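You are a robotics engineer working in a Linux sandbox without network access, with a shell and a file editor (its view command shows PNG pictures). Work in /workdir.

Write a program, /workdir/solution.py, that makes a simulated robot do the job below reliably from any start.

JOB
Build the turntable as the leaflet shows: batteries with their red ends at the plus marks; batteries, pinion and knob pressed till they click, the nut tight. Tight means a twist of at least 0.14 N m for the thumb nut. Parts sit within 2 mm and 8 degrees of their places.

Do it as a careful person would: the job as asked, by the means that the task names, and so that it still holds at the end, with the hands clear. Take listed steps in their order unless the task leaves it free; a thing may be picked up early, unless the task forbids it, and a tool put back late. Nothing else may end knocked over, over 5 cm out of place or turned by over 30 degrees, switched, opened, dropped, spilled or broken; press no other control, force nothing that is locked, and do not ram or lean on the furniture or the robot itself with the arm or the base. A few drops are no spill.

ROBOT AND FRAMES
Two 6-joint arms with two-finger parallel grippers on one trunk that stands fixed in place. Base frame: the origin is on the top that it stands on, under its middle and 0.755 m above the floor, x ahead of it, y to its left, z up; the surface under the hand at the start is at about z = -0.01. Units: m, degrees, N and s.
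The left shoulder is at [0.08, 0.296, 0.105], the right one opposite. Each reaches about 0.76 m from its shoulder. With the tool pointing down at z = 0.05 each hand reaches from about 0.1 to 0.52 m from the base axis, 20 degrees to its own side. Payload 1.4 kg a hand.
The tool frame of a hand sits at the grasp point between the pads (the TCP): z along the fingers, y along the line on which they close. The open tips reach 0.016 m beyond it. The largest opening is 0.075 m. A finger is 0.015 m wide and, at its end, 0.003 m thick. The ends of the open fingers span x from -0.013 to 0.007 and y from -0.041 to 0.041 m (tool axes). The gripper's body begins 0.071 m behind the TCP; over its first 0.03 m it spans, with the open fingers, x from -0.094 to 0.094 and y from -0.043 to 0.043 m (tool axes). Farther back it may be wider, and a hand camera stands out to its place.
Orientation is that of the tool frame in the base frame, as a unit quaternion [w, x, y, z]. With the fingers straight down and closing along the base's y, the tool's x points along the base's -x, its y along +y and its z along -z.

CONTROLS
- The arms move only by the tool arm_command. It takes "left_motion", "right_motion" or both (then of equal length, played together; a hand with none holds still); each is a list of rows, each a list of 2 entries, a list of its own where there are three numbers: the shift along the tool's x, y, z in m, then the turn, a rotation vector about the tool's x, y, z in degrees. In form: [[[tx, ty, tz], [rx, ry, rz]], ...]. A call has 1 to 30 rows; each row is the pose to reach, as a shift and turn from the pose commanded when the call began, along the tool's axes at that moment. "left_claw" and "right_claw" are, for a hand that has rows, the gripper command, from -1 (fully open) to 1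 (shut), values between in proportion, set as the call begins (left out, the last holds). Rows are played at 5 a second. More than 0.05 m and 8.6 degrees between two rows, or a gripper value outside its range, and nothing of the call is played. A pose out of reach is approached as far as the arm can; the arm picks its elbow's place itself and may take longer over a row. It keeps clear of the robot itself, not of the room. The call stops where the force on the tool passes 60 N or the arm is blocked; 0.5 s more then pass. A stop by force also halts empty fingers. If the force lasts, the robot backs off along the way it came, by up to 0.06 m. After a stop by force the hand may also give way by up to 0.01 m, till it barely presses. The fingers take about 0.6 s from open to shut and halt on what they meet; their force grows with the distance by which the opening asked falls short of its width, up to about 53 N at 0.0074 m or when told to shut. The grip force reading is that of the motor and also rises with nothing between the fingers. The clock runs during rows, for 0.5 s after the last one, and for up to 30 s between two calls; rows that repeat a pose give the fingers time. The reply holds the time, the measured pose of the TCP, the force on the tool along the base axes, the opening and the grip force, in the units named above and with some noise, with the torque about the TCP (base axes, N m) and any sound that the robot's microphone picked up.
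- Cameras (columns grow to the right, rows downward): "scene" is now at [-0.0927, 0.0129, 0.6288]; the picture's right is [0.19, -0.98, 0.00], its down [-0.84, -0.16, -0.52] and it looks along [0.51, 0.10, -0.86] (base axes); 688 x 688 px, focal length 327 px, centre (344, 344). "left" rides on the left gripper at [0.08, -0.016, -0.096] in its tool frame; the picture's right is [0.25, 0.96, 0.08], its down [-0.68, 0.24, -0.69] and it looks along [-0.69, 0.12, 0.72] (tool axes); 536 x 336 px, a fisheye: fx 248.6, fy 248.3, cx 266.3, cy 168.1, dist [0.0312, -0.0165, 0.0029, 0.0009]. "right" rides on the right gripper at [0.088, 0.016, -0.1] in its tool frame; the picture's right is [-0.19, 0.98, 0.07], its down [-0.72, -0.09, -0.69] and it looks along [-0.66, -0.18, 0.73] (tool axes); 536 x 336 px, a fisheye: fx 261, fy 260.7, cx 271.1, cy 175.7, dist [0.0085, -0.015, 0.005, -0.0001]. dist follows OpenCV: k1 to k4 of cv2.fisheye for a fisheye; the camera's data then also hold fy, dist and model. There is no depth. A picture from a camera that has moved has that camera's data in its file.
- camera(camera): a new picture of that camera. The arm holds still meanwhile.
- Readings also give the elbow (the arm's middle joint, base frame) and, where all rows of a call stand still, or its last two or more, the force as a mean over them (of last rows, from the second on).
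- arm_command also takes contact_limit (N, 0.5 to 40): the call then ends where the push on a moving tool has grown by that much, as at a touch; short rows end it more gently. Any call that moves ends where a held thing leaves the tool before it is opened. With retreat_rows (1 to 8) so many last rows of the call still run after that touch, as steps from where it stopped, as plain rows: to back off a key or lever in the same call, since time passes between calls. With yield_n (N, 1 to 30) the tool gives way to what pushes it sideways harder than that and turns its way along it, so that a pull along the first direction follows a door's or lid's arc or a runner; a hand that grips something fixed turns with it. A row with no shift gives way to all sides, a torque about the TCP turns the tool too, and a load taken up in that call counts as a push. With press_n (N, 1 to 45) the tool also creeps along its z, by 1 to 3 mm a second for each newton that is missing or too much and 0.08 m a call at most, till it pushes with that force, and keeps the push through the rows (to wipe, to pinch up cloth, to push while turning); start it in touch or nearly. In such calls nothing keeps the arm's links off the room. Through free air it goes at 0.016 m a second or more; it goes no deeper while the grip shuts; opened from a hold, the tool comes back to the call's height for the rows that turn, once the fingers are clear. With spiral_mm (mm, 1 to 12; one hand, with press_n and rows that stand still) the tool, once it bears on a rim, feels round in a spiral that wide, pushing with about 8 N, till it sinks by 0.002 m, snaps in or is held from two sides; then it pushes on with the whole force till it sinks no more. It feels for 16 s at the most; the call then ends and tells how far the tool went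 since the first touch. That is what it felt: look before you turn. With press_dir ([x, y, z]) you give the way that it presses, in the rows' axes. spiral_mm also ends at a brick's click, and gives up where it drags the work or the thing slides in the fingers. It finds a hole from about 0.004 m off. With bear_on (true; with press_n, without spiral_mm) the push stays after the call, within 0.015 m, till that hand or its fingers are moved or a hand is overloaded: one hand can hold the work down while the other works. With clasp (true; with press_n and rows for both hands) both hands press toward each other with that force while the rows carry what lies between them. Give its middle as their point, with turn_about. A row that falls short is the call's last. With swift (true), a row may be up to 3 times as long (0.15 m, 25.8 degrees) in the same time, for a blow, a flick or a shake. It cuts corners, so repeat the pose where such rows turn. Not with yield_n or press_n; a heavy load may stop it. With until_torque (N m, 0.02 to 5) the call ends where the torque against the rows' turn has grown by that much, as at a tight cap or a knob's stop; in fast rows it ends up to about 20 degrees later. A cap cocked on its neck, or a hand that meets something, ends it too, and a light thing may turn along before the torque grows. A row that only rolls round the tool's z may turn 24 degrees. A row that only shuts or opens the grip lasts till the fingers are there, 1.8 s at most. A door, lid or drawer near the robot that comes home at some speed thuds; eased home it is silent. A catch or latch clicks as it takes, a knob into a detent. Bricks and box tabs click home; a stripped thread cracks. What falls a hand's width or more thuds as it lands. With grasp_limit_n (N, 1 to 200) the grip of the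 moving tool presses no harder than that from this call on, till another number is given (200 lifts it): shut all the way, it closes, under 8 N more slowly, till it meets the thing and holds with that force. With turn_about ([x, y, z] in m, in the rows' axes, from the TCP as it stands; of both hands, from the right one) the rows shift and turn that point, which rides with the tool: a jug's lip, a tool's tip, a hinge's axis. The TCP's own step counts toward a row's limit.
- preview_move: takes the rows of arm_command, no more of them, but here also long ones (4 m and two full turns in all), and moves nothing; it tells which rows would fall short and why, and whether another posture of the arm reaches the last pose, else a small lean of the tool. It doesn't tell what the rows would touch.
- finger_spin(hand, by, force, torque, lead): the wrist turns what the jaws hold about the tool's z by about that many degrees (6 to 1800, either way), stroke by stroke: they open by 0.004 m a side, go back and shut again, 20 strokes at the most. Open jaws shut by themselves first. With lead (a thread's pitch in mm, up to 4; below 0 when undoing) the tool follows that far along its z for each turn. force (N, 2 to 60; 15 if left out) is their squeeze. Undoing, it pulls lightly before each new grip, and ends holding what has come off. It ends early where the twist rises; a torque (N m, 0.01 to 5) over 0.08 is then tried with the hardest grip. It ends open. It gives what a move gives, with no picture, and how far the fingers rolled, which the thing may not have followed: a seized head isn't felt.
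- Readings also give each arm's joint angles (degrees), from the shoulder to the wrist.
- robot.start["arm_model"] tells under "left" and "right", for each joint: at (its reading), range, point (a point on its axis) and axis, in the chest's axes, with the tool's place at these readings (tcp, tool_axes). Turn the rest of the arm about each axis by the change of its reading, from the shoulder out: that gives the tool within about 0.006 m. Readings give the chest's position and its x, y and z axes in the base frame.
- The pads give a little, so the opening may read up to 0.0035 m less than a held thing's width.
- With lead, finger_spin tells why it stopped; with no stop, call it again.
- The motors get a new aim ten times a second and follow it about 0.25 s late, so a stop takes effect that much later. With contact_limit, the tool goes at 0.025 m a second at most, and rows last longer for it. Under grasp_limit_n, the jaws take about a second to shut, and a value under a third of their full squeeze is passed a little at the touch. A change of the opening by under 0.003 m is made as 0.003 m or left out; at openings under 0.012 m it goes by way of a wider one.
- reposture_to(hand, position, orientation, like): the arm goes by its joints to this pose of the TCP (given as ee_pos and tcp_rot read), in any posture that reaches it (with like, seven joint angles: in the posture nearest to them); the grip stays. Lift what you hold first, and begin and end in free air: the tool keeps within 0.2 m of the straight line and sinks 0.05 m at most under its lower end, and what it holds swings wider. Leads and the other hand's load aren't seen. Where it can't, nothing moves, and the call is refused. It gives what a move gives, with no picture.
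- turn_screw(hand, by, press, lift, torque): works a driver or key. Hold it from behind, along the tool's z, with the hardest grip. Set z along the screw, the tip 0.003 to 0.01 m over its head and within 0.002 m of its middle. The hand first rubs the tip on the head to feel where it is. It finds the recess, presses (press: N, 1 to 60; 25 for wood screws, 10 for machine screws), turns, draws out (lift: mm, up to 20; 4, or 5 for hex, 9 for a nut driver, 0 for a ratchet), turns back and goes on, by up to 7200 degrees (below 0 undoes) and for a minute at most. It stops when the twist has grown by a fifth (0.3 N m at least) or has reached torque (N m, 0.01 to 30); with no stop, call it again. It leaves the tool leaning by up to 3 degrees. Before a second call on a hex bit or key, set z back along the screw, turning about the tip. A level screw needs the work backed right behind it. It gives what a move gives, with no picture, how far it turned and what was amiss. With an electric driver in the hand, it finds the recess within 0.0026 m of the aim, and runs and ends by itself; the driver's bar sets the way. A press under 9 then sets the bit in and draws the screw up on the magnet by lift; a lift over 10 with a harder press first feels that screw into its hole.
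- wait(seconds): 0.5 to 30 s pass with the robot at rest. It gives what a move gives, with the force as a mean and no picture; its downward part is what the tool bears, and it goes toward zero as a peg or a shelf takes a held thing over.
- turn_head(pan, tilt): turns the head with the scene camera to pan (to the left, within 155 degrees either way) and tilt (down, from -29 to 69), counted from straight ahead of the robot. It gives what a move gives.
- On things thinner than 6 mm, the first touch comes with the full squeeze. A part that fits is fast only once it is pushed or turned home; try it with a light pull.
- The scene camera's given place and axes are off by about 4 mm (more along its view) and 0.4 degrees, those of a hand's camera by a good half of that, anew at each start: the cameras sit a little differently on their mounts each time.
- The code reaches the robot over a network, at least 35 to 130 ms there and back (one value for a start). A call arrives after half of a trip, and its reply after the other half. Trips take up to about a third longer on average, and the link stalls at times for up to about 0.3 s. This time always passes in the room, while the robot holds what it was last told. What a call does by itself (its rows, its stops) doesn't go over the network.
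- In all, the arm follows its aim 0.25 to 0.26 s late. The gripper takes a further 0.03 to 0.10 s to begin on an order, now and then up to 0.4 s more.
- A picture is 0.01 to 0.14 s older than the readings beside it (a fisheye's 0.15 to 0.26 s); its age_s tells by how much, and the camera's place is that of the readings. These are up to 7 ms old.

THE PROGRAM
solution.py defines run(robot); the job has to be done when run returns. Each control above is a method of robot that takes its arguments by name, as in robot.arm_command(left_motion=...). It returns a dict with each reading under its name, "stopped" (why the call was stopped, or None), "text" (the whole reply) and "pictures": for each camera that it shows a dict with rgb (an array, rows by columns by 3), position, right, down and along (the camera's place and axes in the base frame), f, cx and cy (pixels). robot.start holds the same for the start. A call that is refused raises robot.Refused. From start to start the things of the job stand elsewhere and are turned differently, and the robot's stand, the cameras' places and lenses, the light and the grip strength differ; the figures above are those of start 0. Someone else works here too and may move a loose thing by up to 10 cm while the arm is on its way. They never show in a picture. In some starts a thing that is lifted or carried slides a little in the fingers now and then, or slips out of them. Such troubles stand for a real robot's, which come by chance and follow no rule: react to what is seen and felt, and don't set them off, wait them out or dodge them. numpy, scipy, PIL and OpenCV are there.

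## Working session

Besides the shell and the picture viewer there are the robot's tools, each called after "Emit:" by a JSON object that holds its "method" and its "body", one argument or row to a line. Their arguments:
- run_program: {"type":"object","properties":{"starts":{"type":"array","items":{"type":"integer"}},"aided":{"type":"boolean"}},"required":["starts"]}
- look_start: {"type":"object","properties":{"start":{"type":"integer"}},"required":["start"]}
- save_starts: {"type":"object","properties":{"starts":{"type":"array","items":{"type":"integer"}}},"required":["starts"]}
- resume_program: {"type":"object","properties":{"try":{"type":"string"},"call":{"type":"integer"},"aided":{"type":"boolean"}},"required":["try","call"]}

Start 0 reads:
t: 0.0
left_ee_pos: [0.2978, 0.2435, 0.1243]
left_tcp_rot: [-0.004, 0.0, 1.0, -0.002]
left_wrist_force: [0.0, -0.5, -0.2]
left_moment: [-0.01, 0.02, 0.0]
left_gripper_width: 0.0749
left_gripper_force: 0.0
left_joint angles: [11.2, 3.7, 0.0, 100.9, 75.8, 89.7, 11.2]
left_elbow: [0.096, 0.2931, 0.368]
right_ee_pos: [0.3985, -0.2967, 0.1271]
right_tcp_rot: [-0.01, 0.001, 1.0, 0.002]
right_wrist_force: [0.8, -0.3, 0.3]
right_moment: [0.02, 0.01, 0.01]
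right_gripper_width: 0.0749
right_gripper_force: 0.0
right_joint angles: [0.4, 26.2, 0.0, 72.0, 83.0, 89.8, 0.5]
right_elbow: [0.1971, -0.2991, 0.3418]
chest position: [-0.0, 0.0001, 0.1048]
chest axes: [[1.0, 0.0, 0.0], [0.0, 1.0, 0.0], [0.0, 0.0, 1.0]]
head pan, tilt: [10.8, 58.9]
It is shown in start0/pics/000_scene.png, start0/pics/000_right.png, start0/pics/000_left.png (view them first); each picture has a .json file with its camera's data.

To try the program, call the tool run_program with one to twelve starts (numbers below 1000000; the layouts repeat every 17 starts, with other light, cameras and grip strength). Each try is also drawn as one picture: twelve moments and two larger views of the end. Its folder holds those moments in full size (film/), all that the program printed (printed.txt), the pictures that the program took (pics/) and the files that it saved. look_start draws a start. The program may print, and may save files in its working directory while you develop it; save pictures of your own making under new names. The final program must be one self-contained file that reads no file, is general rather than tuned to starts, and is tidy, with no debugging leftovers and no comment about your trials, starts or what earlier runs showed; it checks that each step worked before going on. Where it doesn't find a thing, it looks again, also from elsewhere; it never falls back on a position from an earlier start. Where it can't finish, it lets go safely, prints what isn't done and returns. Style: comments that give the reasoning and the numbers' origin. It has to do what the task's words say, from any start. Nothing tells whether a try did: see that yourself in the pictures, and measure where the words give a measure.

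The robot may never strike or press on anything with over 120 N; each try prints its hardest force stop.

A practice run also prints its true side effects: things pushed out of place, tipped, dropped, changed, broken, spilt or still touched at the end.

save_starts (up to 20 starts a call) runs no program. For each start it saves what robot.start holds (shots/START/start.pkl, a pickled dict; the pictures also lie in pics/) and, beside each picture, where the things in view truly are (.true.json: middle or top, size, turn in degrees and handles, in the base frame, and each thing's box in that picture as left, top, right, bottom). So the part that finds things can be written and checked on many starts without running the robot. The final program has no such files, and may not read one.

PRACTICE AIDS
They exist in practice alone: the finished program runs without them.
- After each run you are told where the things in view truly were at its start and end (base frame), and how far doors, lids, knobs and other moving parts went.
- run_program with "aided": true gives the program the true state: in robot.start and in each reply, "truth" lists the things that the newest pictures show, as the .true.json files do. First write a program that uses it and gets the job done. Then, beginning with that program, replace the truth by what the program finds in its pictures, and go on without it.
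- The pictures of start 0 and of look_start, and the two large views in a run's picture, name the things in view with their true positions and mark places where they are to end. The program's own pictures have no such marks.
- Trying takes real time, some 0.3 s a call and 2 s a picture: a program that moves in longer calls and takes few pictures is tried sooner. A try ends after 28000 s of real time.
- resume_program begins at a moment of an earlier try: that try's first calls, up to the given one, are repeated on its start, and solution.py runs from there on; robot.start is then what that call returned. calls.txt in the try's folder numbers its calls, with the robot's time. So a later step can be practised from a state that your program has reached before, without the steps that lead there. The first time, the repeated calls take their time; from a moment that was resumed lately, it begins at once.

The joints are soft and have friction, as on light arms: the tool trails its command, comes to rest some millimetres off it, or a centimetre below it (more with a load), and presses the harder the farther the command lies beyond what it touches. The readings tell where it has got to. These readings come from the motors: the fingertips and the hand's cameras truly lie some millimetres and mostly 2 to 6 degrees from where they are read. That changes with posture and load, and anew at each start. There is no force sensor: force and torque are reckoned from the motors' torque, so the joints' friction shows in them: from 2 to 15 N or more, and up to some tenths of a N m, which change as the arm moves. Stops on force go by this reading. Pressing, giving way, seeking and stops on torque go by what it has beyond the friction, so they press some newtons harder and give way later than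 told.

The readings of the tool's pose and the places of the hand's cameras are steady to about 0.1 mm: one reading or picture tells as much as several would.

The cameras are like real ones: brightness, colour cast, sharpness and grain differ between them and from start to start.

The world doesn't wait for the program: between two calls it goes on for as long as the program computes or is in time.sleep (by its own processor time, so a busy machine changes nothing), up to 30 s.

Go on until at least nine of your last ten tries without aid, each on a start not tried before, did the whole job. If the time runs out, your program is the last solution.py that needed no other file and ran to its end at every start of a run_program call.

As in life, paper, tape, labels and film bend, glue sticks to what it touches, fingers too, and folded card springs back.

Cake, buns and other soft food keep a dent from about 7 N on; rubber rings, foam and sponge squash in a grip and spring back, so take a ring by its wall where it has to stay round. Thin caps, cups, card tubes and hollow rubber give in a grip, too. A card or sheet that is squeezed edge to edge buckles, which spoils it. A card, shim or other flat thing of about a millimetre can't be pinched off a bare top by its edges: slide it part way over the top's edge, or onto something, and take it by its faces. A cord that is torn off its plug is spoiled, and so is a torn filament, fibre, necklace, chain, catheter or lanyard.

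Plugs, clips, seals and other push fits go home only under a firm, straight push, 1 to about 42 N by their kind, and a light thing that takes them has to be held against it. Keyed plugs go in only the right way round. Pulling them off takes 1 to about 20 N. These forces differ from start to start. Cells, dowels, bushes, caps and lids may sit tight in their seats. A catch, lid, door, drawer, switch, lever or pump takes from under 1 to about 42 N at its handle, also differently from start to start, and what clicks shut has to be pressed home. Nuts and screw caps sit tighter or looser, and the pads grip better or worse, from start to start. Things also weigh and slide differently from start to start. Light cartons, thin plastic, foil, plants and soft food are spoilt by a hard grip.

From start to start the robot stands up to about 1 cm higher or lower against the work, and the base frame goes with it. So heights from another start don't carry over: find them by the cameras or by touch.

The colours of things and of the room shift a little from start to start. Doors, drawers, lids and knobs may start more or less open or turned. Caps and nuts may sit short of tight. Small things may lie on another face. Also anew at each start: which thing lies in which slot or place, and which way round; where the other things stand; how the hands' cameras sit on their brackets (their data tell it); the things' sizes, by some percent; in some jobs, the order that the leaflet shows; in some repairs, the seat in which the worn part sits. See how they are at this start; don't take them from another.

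```bash
cd /workdir; ls -laR . | head -50; cat start0/pics/*.json; nproc; python3 -V; pip list 2>/dev/null
```

```text
.:
total 16
drwxr-xr-x  4 agent agent 4096 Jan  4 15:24 .
drwxr-xr-x 22 root  root  4096 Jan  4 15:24 ..
drwxr-xr-x  2 agent agent 4096 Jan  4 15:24 pics
drwxr-xr-x  3 agent agent 4096 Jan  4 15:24 start0

./pics:
total 8
drwxr-xr-x 2 agent agent 4096 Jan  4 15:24 .
drwxr-xr-x 4 agent agent 4096 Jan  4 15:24 ..

./start0:
total 12
drwxr-xr-x 3 agent agent 4096 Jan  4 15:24 .
drwxr-xr-x 4 agent agent 4096 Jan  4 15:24 ..
drwxr-xr-x 2 agent agent 4096 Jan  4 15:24 pics

./start0/pics:
total 1092
drwxr-xr-x 2 agent agent   4096 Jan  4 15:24 .
drwxr-xr-x 3 agent agent   4096 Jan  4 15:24 ..
-rw-r--r-- 1 agent agent    274 Jan  1  1970 000_left.json
-rw-r--r-- 1 agent agent 245923 Jan  1  1970 000_left.png
-rw-r--r-- 1 agent agent    276 Jan  1  1970 000_right.json
-rw-r--r-- 1 agent agent 242490 Jan  1  1970 000_right.png
-rw-r--r-- 1 agent agent    199 Jan  1  1970 000_scene.json
-rw-r--r-- 1 agent agent 601124 Jan  1  1970 000_scene.png
{"position": [0.2179, 0.2275, 0.2214], "right": [-0.2519, 0.9643, -0.0826], "down": [0.6893, 0.2387, 0.684], "along": [0.6792, 0.1154, -0.7248], "f": 248.6, "cx": 266.3, "cy": 168.1, "fy": 248.3, "dist": [0.0312, -0.0165, 0.0029, 0.0009], "model": "fisheye", "age_s": 0.217}{"position": [0.3111, -0.2811, 0.2296], "right": [0.1932, 0.9787, -0.0693], "down": [0.7365, -0.0981, 0.6693], "along": [0.6482, -0.1804, -0.7398], "f": 261.0, "cx": 271.1, "cy": 175.7, "fy": 260.7, "dist": [0.0085, -0.015, 0.005, -0.0001], "model": "fisheye", "age_s": 0.206}{"position": [-0.0927, 0.0129, 0.6288], "right": [0.1874, -0.9823, 0.0], "down": [-0.8414, -0.1606, -0.5161], "along": [0.5069, 0.0967, -0.8566], "f": 326.8, "cx": 344.0, "cy": 344.0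, "age_s": 0.051}2
Python 3.13.15
```

View /workdir/start0/pics/000_scene.png

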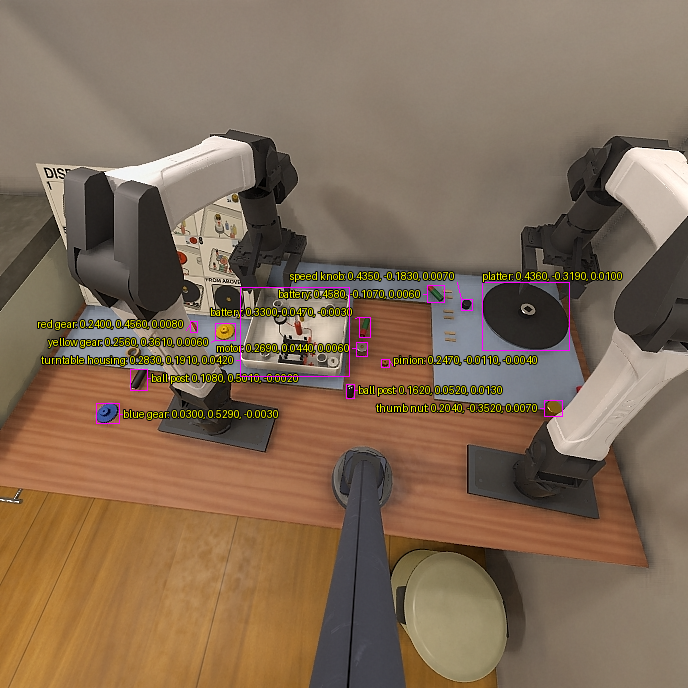

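View /workdir/start0/pics/000_right.png

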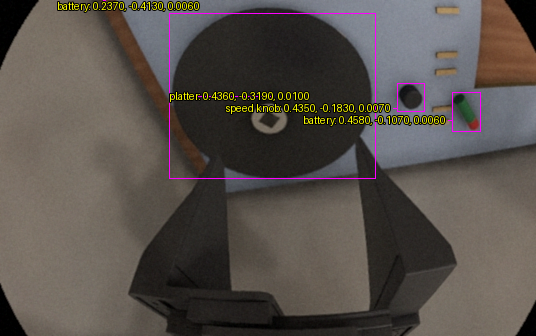

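View /workdir/start0/pics/000_left.png

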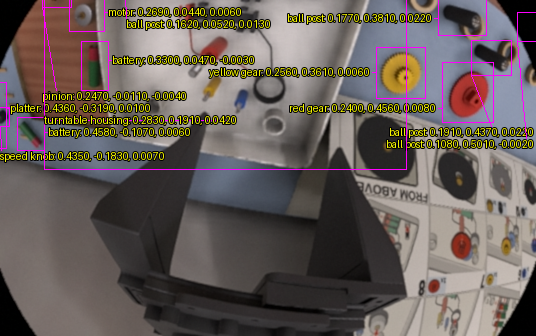

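Emit:
{"method": "save_starts", "body": {
  "starts": [0,1,2,3,4,5,6,7,8,9,10,11,12,13,14,15,16]
}}

```text
shots/0: start.pkl, pics/000_scene.true.json, pics/000_right.true.json, pics/000_left.true.json
shots/1: start.pkl, pics/000_scene.true.json, pics/000_right.true.json, pics/000_left.true.json
start 2: the simulator could not run this start; take another
shots/3: start.pkl, pics/000_scene.true.json, pics/000_right.true.json, pics/000_left.true.json
shots/4: start.pkl, pics/000_scene.true.json, pics/000_right.true.json, pics/000_left.true.json
shots/5: start.pkl, pics/000_scene.true.json, pics/000_right.true.json, pics/000_left.true.json
shots/6: start.pkl, pics/000_scene.true.json, pics/000_right.true.json, pics/000_left.true.json
shots/7: start.pkl, pics/000_scene.true.json, pics/000_right.true.json, pics/000_left.true.json
start 8: the simulator could not run this start; take another
shots/9: start.pkl, pics/000_scene.true.json, pics/000_right.true.json, pics/000_left.true.json
start 10: the simulator could not run this start; take another
shots/11: start.pkl, pics/000_scene.true.json, pics/000_right.true.json, pics/000_left.true.json
shots/12: start.pkl, pics/000_scene.true.json, pics/000_right.true.json, pics/000_left.true.json
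shots/13: start.pkl, pics/000_scene.true.json, pics/000_right.true.json, pics/000_left.true.json
shots/14: start.pkl, pics/000_scene.true.json, pics/000_right.true.json, pics/000_left.true.json
shots/15: start.pkl, pics/000_scene.true.json, pics/000_right.true.json, pics/000_left.true.json
start 16: the simulator could not run this start; take another
```

```bash
cd /workdir; python3 -c "
import numpy, scipy, cv2, PIL
print(numpy.__version__, scipy.__version__, cv2.__version__, PIL.__version__)"; python3 -c "import torch"; python3 -c "import matplotlib"; python3 -c "import sklearn"; free -g; df -h /workdir; which gcc g++ cc
```

```text
2.3.5 1.16.1 4.12.0 12.3.0
               total        used        free      shared  buff/cache   available
Mem:               3           0           3           0           0           3
Swap:              0           0           0
Filesystem      Size  Used Avail Use% Mounted on
/dev/vda        252G  1.4G   80G   2% /Traceback (most recent call last):
  File "<string>", line 1, in <module>
    import torch
ModuleNotFoundError: No module named 'torch'
Traceback (most recent call last):
  File "<string>", line 1, in <module>
    import matplotlib
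ModuleNotFoundError: No module named 'matplotlib'
Traceback (most recent call last):
  File "<string>", line 1, in <module>
    import sklearn
ModuleNotFoundError: No module named 'sklearn'
which: no gcc in (/usr/local/sbin:/usr/local/bin:/usr/sbin:/usr/bin:/sbin:/bin)
which: no g++ in (/usr/local/sbin:/usr/local/bin:/usr/sbin:/usr/bin:/sbin:/bin)
which: no cc in (/usr/local/sbin:/usr/local/bin:/usr/sbin:/usr/bin:/sbin:/bin)
```

```bash
cd /workdir; ls shots/0/pics; cat shots/0/pics/000_scene.true.json; echo; python3 -c "
import pickle
d=pickle.load(open('shots/0/start.pkl','rb'))
for k,v in d.items():
    if k=='pictures':
        for c,p in v.items(): print(c,{a:(b if a!='rgb' else b.shape) for a,b in p.items()})
    else: print(k,repr(v))
"
```

```text
000_left.json
000_left.png
000_left.true.json
000_right.json
000_right.png
000_right.true.json
000_scene.json
000_scene.png
000_scene.true.json
{"time_s": 0.0, "things": [{"name": "motor", "centre": [0.269, 0.044, 0.006], "size": [0.024, 0.024, 0.032], "yaw": 108.0, "tilt": 0, "foot_top_z": [-0.01, 0.022], "box": [356, 342, 367, 356]}, {"name": "blue gear", "centre": [0.03, 0.529, -0.003], "size": [0.039, 0.039, 0.014], "yaw": -86.0, "tilt": 0, "foot_top_z": [-0.01, 0.004], "box": [96, 403, 119, 423]}, {"name": "yellow gear", "centre": [0.256, 0.361, 0.006], "size": [0.041, 0.041, 0.014], "yaw": 21.0, "tilt": 0, "foot_top_z": [-0.001, 0.013], "box": [215, 323, 235, 340]}, {"name": "red gear", "centre": [0.24, 0.456, 0.008], "size": [0.055, 0.055, 0.018], "yaw": -11.0, "tilt": 0, "foot_top_z": [-0.001, 0.017], "box": [190, 321, 197, 332]}, {"name": "ball post", "centre": [0.162, 0.052, 0.013], "size": [0.016, 0.016, 0.046], "yaw": 113.0, "tilt": 0, "foot_top_z": [-0.01, 0.036], "box": [346, 384, 354, 398]}, {"name": "ball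 post", "centre": [0.177, 0.381, 0.022], "size": [0.016, 0.016, 0.046], "yaw": 61.0, "tilt": 0, "foot_top_z": [-0.001, 0.045]}, {"name": "ball post", "centre": [0.191, 0.437, 0.022], "size": [0.016, 0.016, 0.046], "yaw": 87.0, "tilt": 0, "foot_top_z": [-0.001, 0.045]}, {"name": "ball post", "centre": [0.108, 0.501, -0.002], "size": [0.016, 0.016, 0.046], "yaw": -89.0, "tilt": 90, "foot_top_z": [-0.013, 0.009], "box": [130, 369, 147, 390]}, {"name": "platter", "centre": [0.436, -0.319, 0.01], "size": [0.196, 0.196, 0.022], "yaw": 137.0, "tilt": 0, "foot_top_z": [-0.001, 0.021], "box": [482, 282, 569, 350]}, {"name": "pinion", "centre": [0.247, -0.011, -0.004], "size": [0.013, 0.013, 0.012], "yaw": -47.0, "tilt": 0, "foot_top_z": [-0.01, 0.002], "box": [381, 359, 389, 367]}, {"name": "battery", "centre": [0.458, -0.107, 0.006], "size": [0.05, 0.014, 0.014], "yaw": 42.0, "tilt": 0, "foot_top_z": [-0.001, 0.013], "box": [427, 285, 444, 302]}, {"name": "battery", "centre": [0.237, -0.413, 0.006], "size": [0.05, 0.014, 0.014], "yaw": -1.0, "tilt": 0, "foot_top_z": [-0.001, 0.013]}, {"name": "battery", "centre": [0.33, 0.047, -0.003], "size": [0.05, 0.014, 0.014], "yaw": 174.0, "tilt": 0, "foot_top_z": [-0.01, 0.004], "box": [359, 317, 370, 337]}, {"name": "thumb nut", "centre": [0.204, -0.352, 0.007], "size": [0.028, 0.028, 0.015], "yaw": -64.0, "tilt": 0, "foot_top_z": [-0.001, 0.014], "box": [544, 400, 562, 416]}, {"name": "speed knob", "centre": [0.435, -0.183, 0.007], "size": [0.02, 0.02, 0.016], "yaw": -17.0, "tilt": 0, "foot_top_z": [-0.001, 0.015], "box": [461, 299, 472, 310]}, {"name": "turntable housing", "centre": [0.283, 0.191, 0.042], "size": [0.21, 0.2, 0.086], "yaw": -85.0, "tilt": 0, "foot_top_z": [-0.001, 0.085], "box": [240, 287, 349, 376]}]}
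stopped None
text 't: 0.0\nleft_ee_pos: [0.2978, 0.2435, 0.1243]\nleft_tcp_rot: [-0.004, 0.0, 1.0, -0.002]\nleft_wrist_force: [0.0, -0.5, -0.2]\nleft_moment: [-0.01, 0.02, 0.0]\nleft_gripper_width: 0.0749\nleft_gripper_force: 0.0\nleft_joint angles: [11.2, 3.7, 0.0, 100.9, 75.8, 89.7, 11.2]\nleft_elbow: [0.096, 0.2931, 0.368]\nright_ee_pos: [0.3985, -0.2967, 0.1271]\nright_tcp_rot: [-0.01, 0.001, 1.0, 0.002]\nright_wrist_force: [0.8, -0.3, 0.3]\nright_moment: [0.02, 0.01, 0.01]\nright_gripper_width: 0.0749\nright_gripper_force: 0.0\nright_joint angles: [0.4, 26.2, 0.0, 72.0, 83.0, 89.8, 0.5]\nright_elbow: [0.1971, -0.2991, 0.3418]\nchest position: [-0.0, 0.0001, 0.1048]\nchest axes: [[1.0, 0.0, 0.0], [0.0, 1.0, 0.0], [0.0, 0.0, 1.0]]\nhead pan, tilt: [10.8, 58.9]'
t 0.0
left_ee_pos [0.2978, 0.2435, 0.1243]
left_tcp_rot [-0.004, 0.0, 1.0, -0.002]
left_wrist_force [0.0, -0.5, -0.2]
left_moment [-0.01, 0.02, 0.0]
left_gripper_width 0.0749
left_gripper_force 0.0
left_joint angles [11.2, 3.7, 0.0, 100.9, 75.8, 89.7, 11.2]
left_elbow [0.096, 0.2931, 0.368]
right_ee_pos [0.3985, -0.2967, 0.1271]
right_tcp_rot [-0.01, 0.001, 1.0, 0.002]
right_wrist_force [0.8, -0.3, 0.3]
right_moment [0.02, 0.01, 0.01]
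right_gripper_width 0.0749
right_gripper_force 0.0
right_joint angles [0.4, 26.2, 0.0, 72.0, 83.0, 89.8, 0.5]
right_elbow [0.1971, -0.2991, 0.3418]
chest position [-0.0, 0.0001, 0.1048]
chest axes [[1.0, 0.0, 0.0], [0.0, 1.0, 0.0], [0.0, 0.0, 1.0]]
head pan, tilt [10.8, 58.9]
scene {'position': array([-0.0927,  0.0129,  0.6288]), 'right': array([ 0.1874, -0.9823,  0.    ]), 'down': array([-0.8414, -0.1606, -0.5161]), 'along': array([ 0.5069,  0.0967, -0.8566]), 'f': 326.8, 'cx': 344.0, 'cy': 344.0, 'age_s': 0.051, 'rgb': (688, 688, 3)}
right {'position': array([ 0.3111, -0.2811,  0.2296]), 'right': array([ 0.1932,  0.9787, -0.0693]), 'down': array([ 0.7365, -0.0981,  0.6693]), 'along': array([ 0.6482, -0.1804, -0.7398]), 'f': 261.0, 'cx': 271.1, 'cy': 175.7, 'fy': 260.7, 'dist': array([ 0.0085, -0.015 ,  0.005 , -0.0001]), 'model': 'fisheye', 'age_s': 0.206, 'rgb': (336, 536, 3)}
left {'position': array([0.2179, 0.2275, 0.2214]), 'right': array([-0.2519,  0.9643, -0.0826]), 'down': array([0.6893, 0.2387, 0.684 ]), 'along': array([ 0.6792,  0.1154, -0.7248]), 'f': 248.6, 'cx': 266.3, 'cy': 168.1, 'fy': 248.3, 'dist': array([ 0.0312, -0.0165,  0.0029,  0.0009]), 'model': 'fisheye', 'age_s': 0.217, 'rgb': (336, 536, 3)}
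arm_model {'left': {'at': [11.19, 3.74, 0.0, 100.94, 75.8, 89.72, 11.18], 'range': [[-148.0, 173.0], [-88.0, 118.0], [0.0, 0.0], [2.0, 175.0], [-88.0, 88.0], [2.0, 178.0], [-118.0, 118.0]], 'point': [[0.06, 0.3, -0.0409], [0.0796, 0.2961, 0.0], [0.0796, 0.2961, 0.0], [0.0965, 0.2928, 0.2635], [0.3439, 0.2438, 0.2594], [0.3821, 0.2363, 0.1851], [0.343, 0.2438, 0.1501]], 'axis': [[0.0, 0.0, -1.0], [0.1941, 0.981, 0.0], [0.0, 0.0, 0.0], [0.1941, 0.981, 0.0], [0.1941, 0.981, 0.0], [0.981, -0.1941, -0.0084], [0.0092, 0.0032, 1.0]], 'slides': [False, False, False, False, False, False, False], 'tcp': [0.2978, 0.2434, 0.0195], 'tool_axes': [[-1.0, 0.0002, 0.0092], [0.0001, 1.0, -0.0032], [-0.0092, -0.0032, -1.0]]}, 'right': {'at': [0.39, 26.2, 0.0, 72.03, 82.95, 89.77, 0.47], 'range': [[-148.0, 173.0], [-88.0, 118.0], [0.0, 0.0], [2.0, 175.0], [-88.0, 88.0], [2.0, 178.0], [-118.0, 118.0]], 'point': [[0.06, -0.3, -0.0409], [0.08, -0.2998, 0.0], [0.08, -0.2998, 0.0], [0.1966, -0.299, 0.2369], [0.4476, -0.2973, 0.2612], [0.4856, -0.2971, 0.1864], [0.4454, -0.2972, 0.1519]], 'axis': [[0.0, 0.0, 1.0], [-0.0068, 1.0, 0.0], [0.0, 0.0, 0.0], [-0.0068, 1.0, 0.0], [-0.0068, 1.0, 0.0], [-0.9998, -0.0068, 0.0208], [-0.0208, 0.0038, -0.9998]], 'slides': [False, False, False, False, False, False, False], 'tcp': [0.3986, -0.2967, 0.0219], 'tool_axes': [[-0.9998, 0.0013, 0.0208], [0.0014, 1.0, 0.0038], [-0.0208, 0.0038, -0.9998]]}}
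```

```bash
cd /workdir; python3 -c "
import cv2,numpy as np
ss=[0,1,3,4,5,6,7,9,11,12,13,14,15]
ims=[cv2.imread(f'shots/{s}/pics/000_scene.png')[100:520] for s in ss]
ims+= [np.zeros_like(ims[0])]*(18-len(ims))
for k in range(3):
  i=ims[k*6:k*6+6]
  cv2.imwrite(f'/tmp/m{k}.png',np.vstack([np.hstack(i[0:2]),np.hstack(i[2:4]),np.hstack(i[4:6])]))
"
```

```text
(no output)
```

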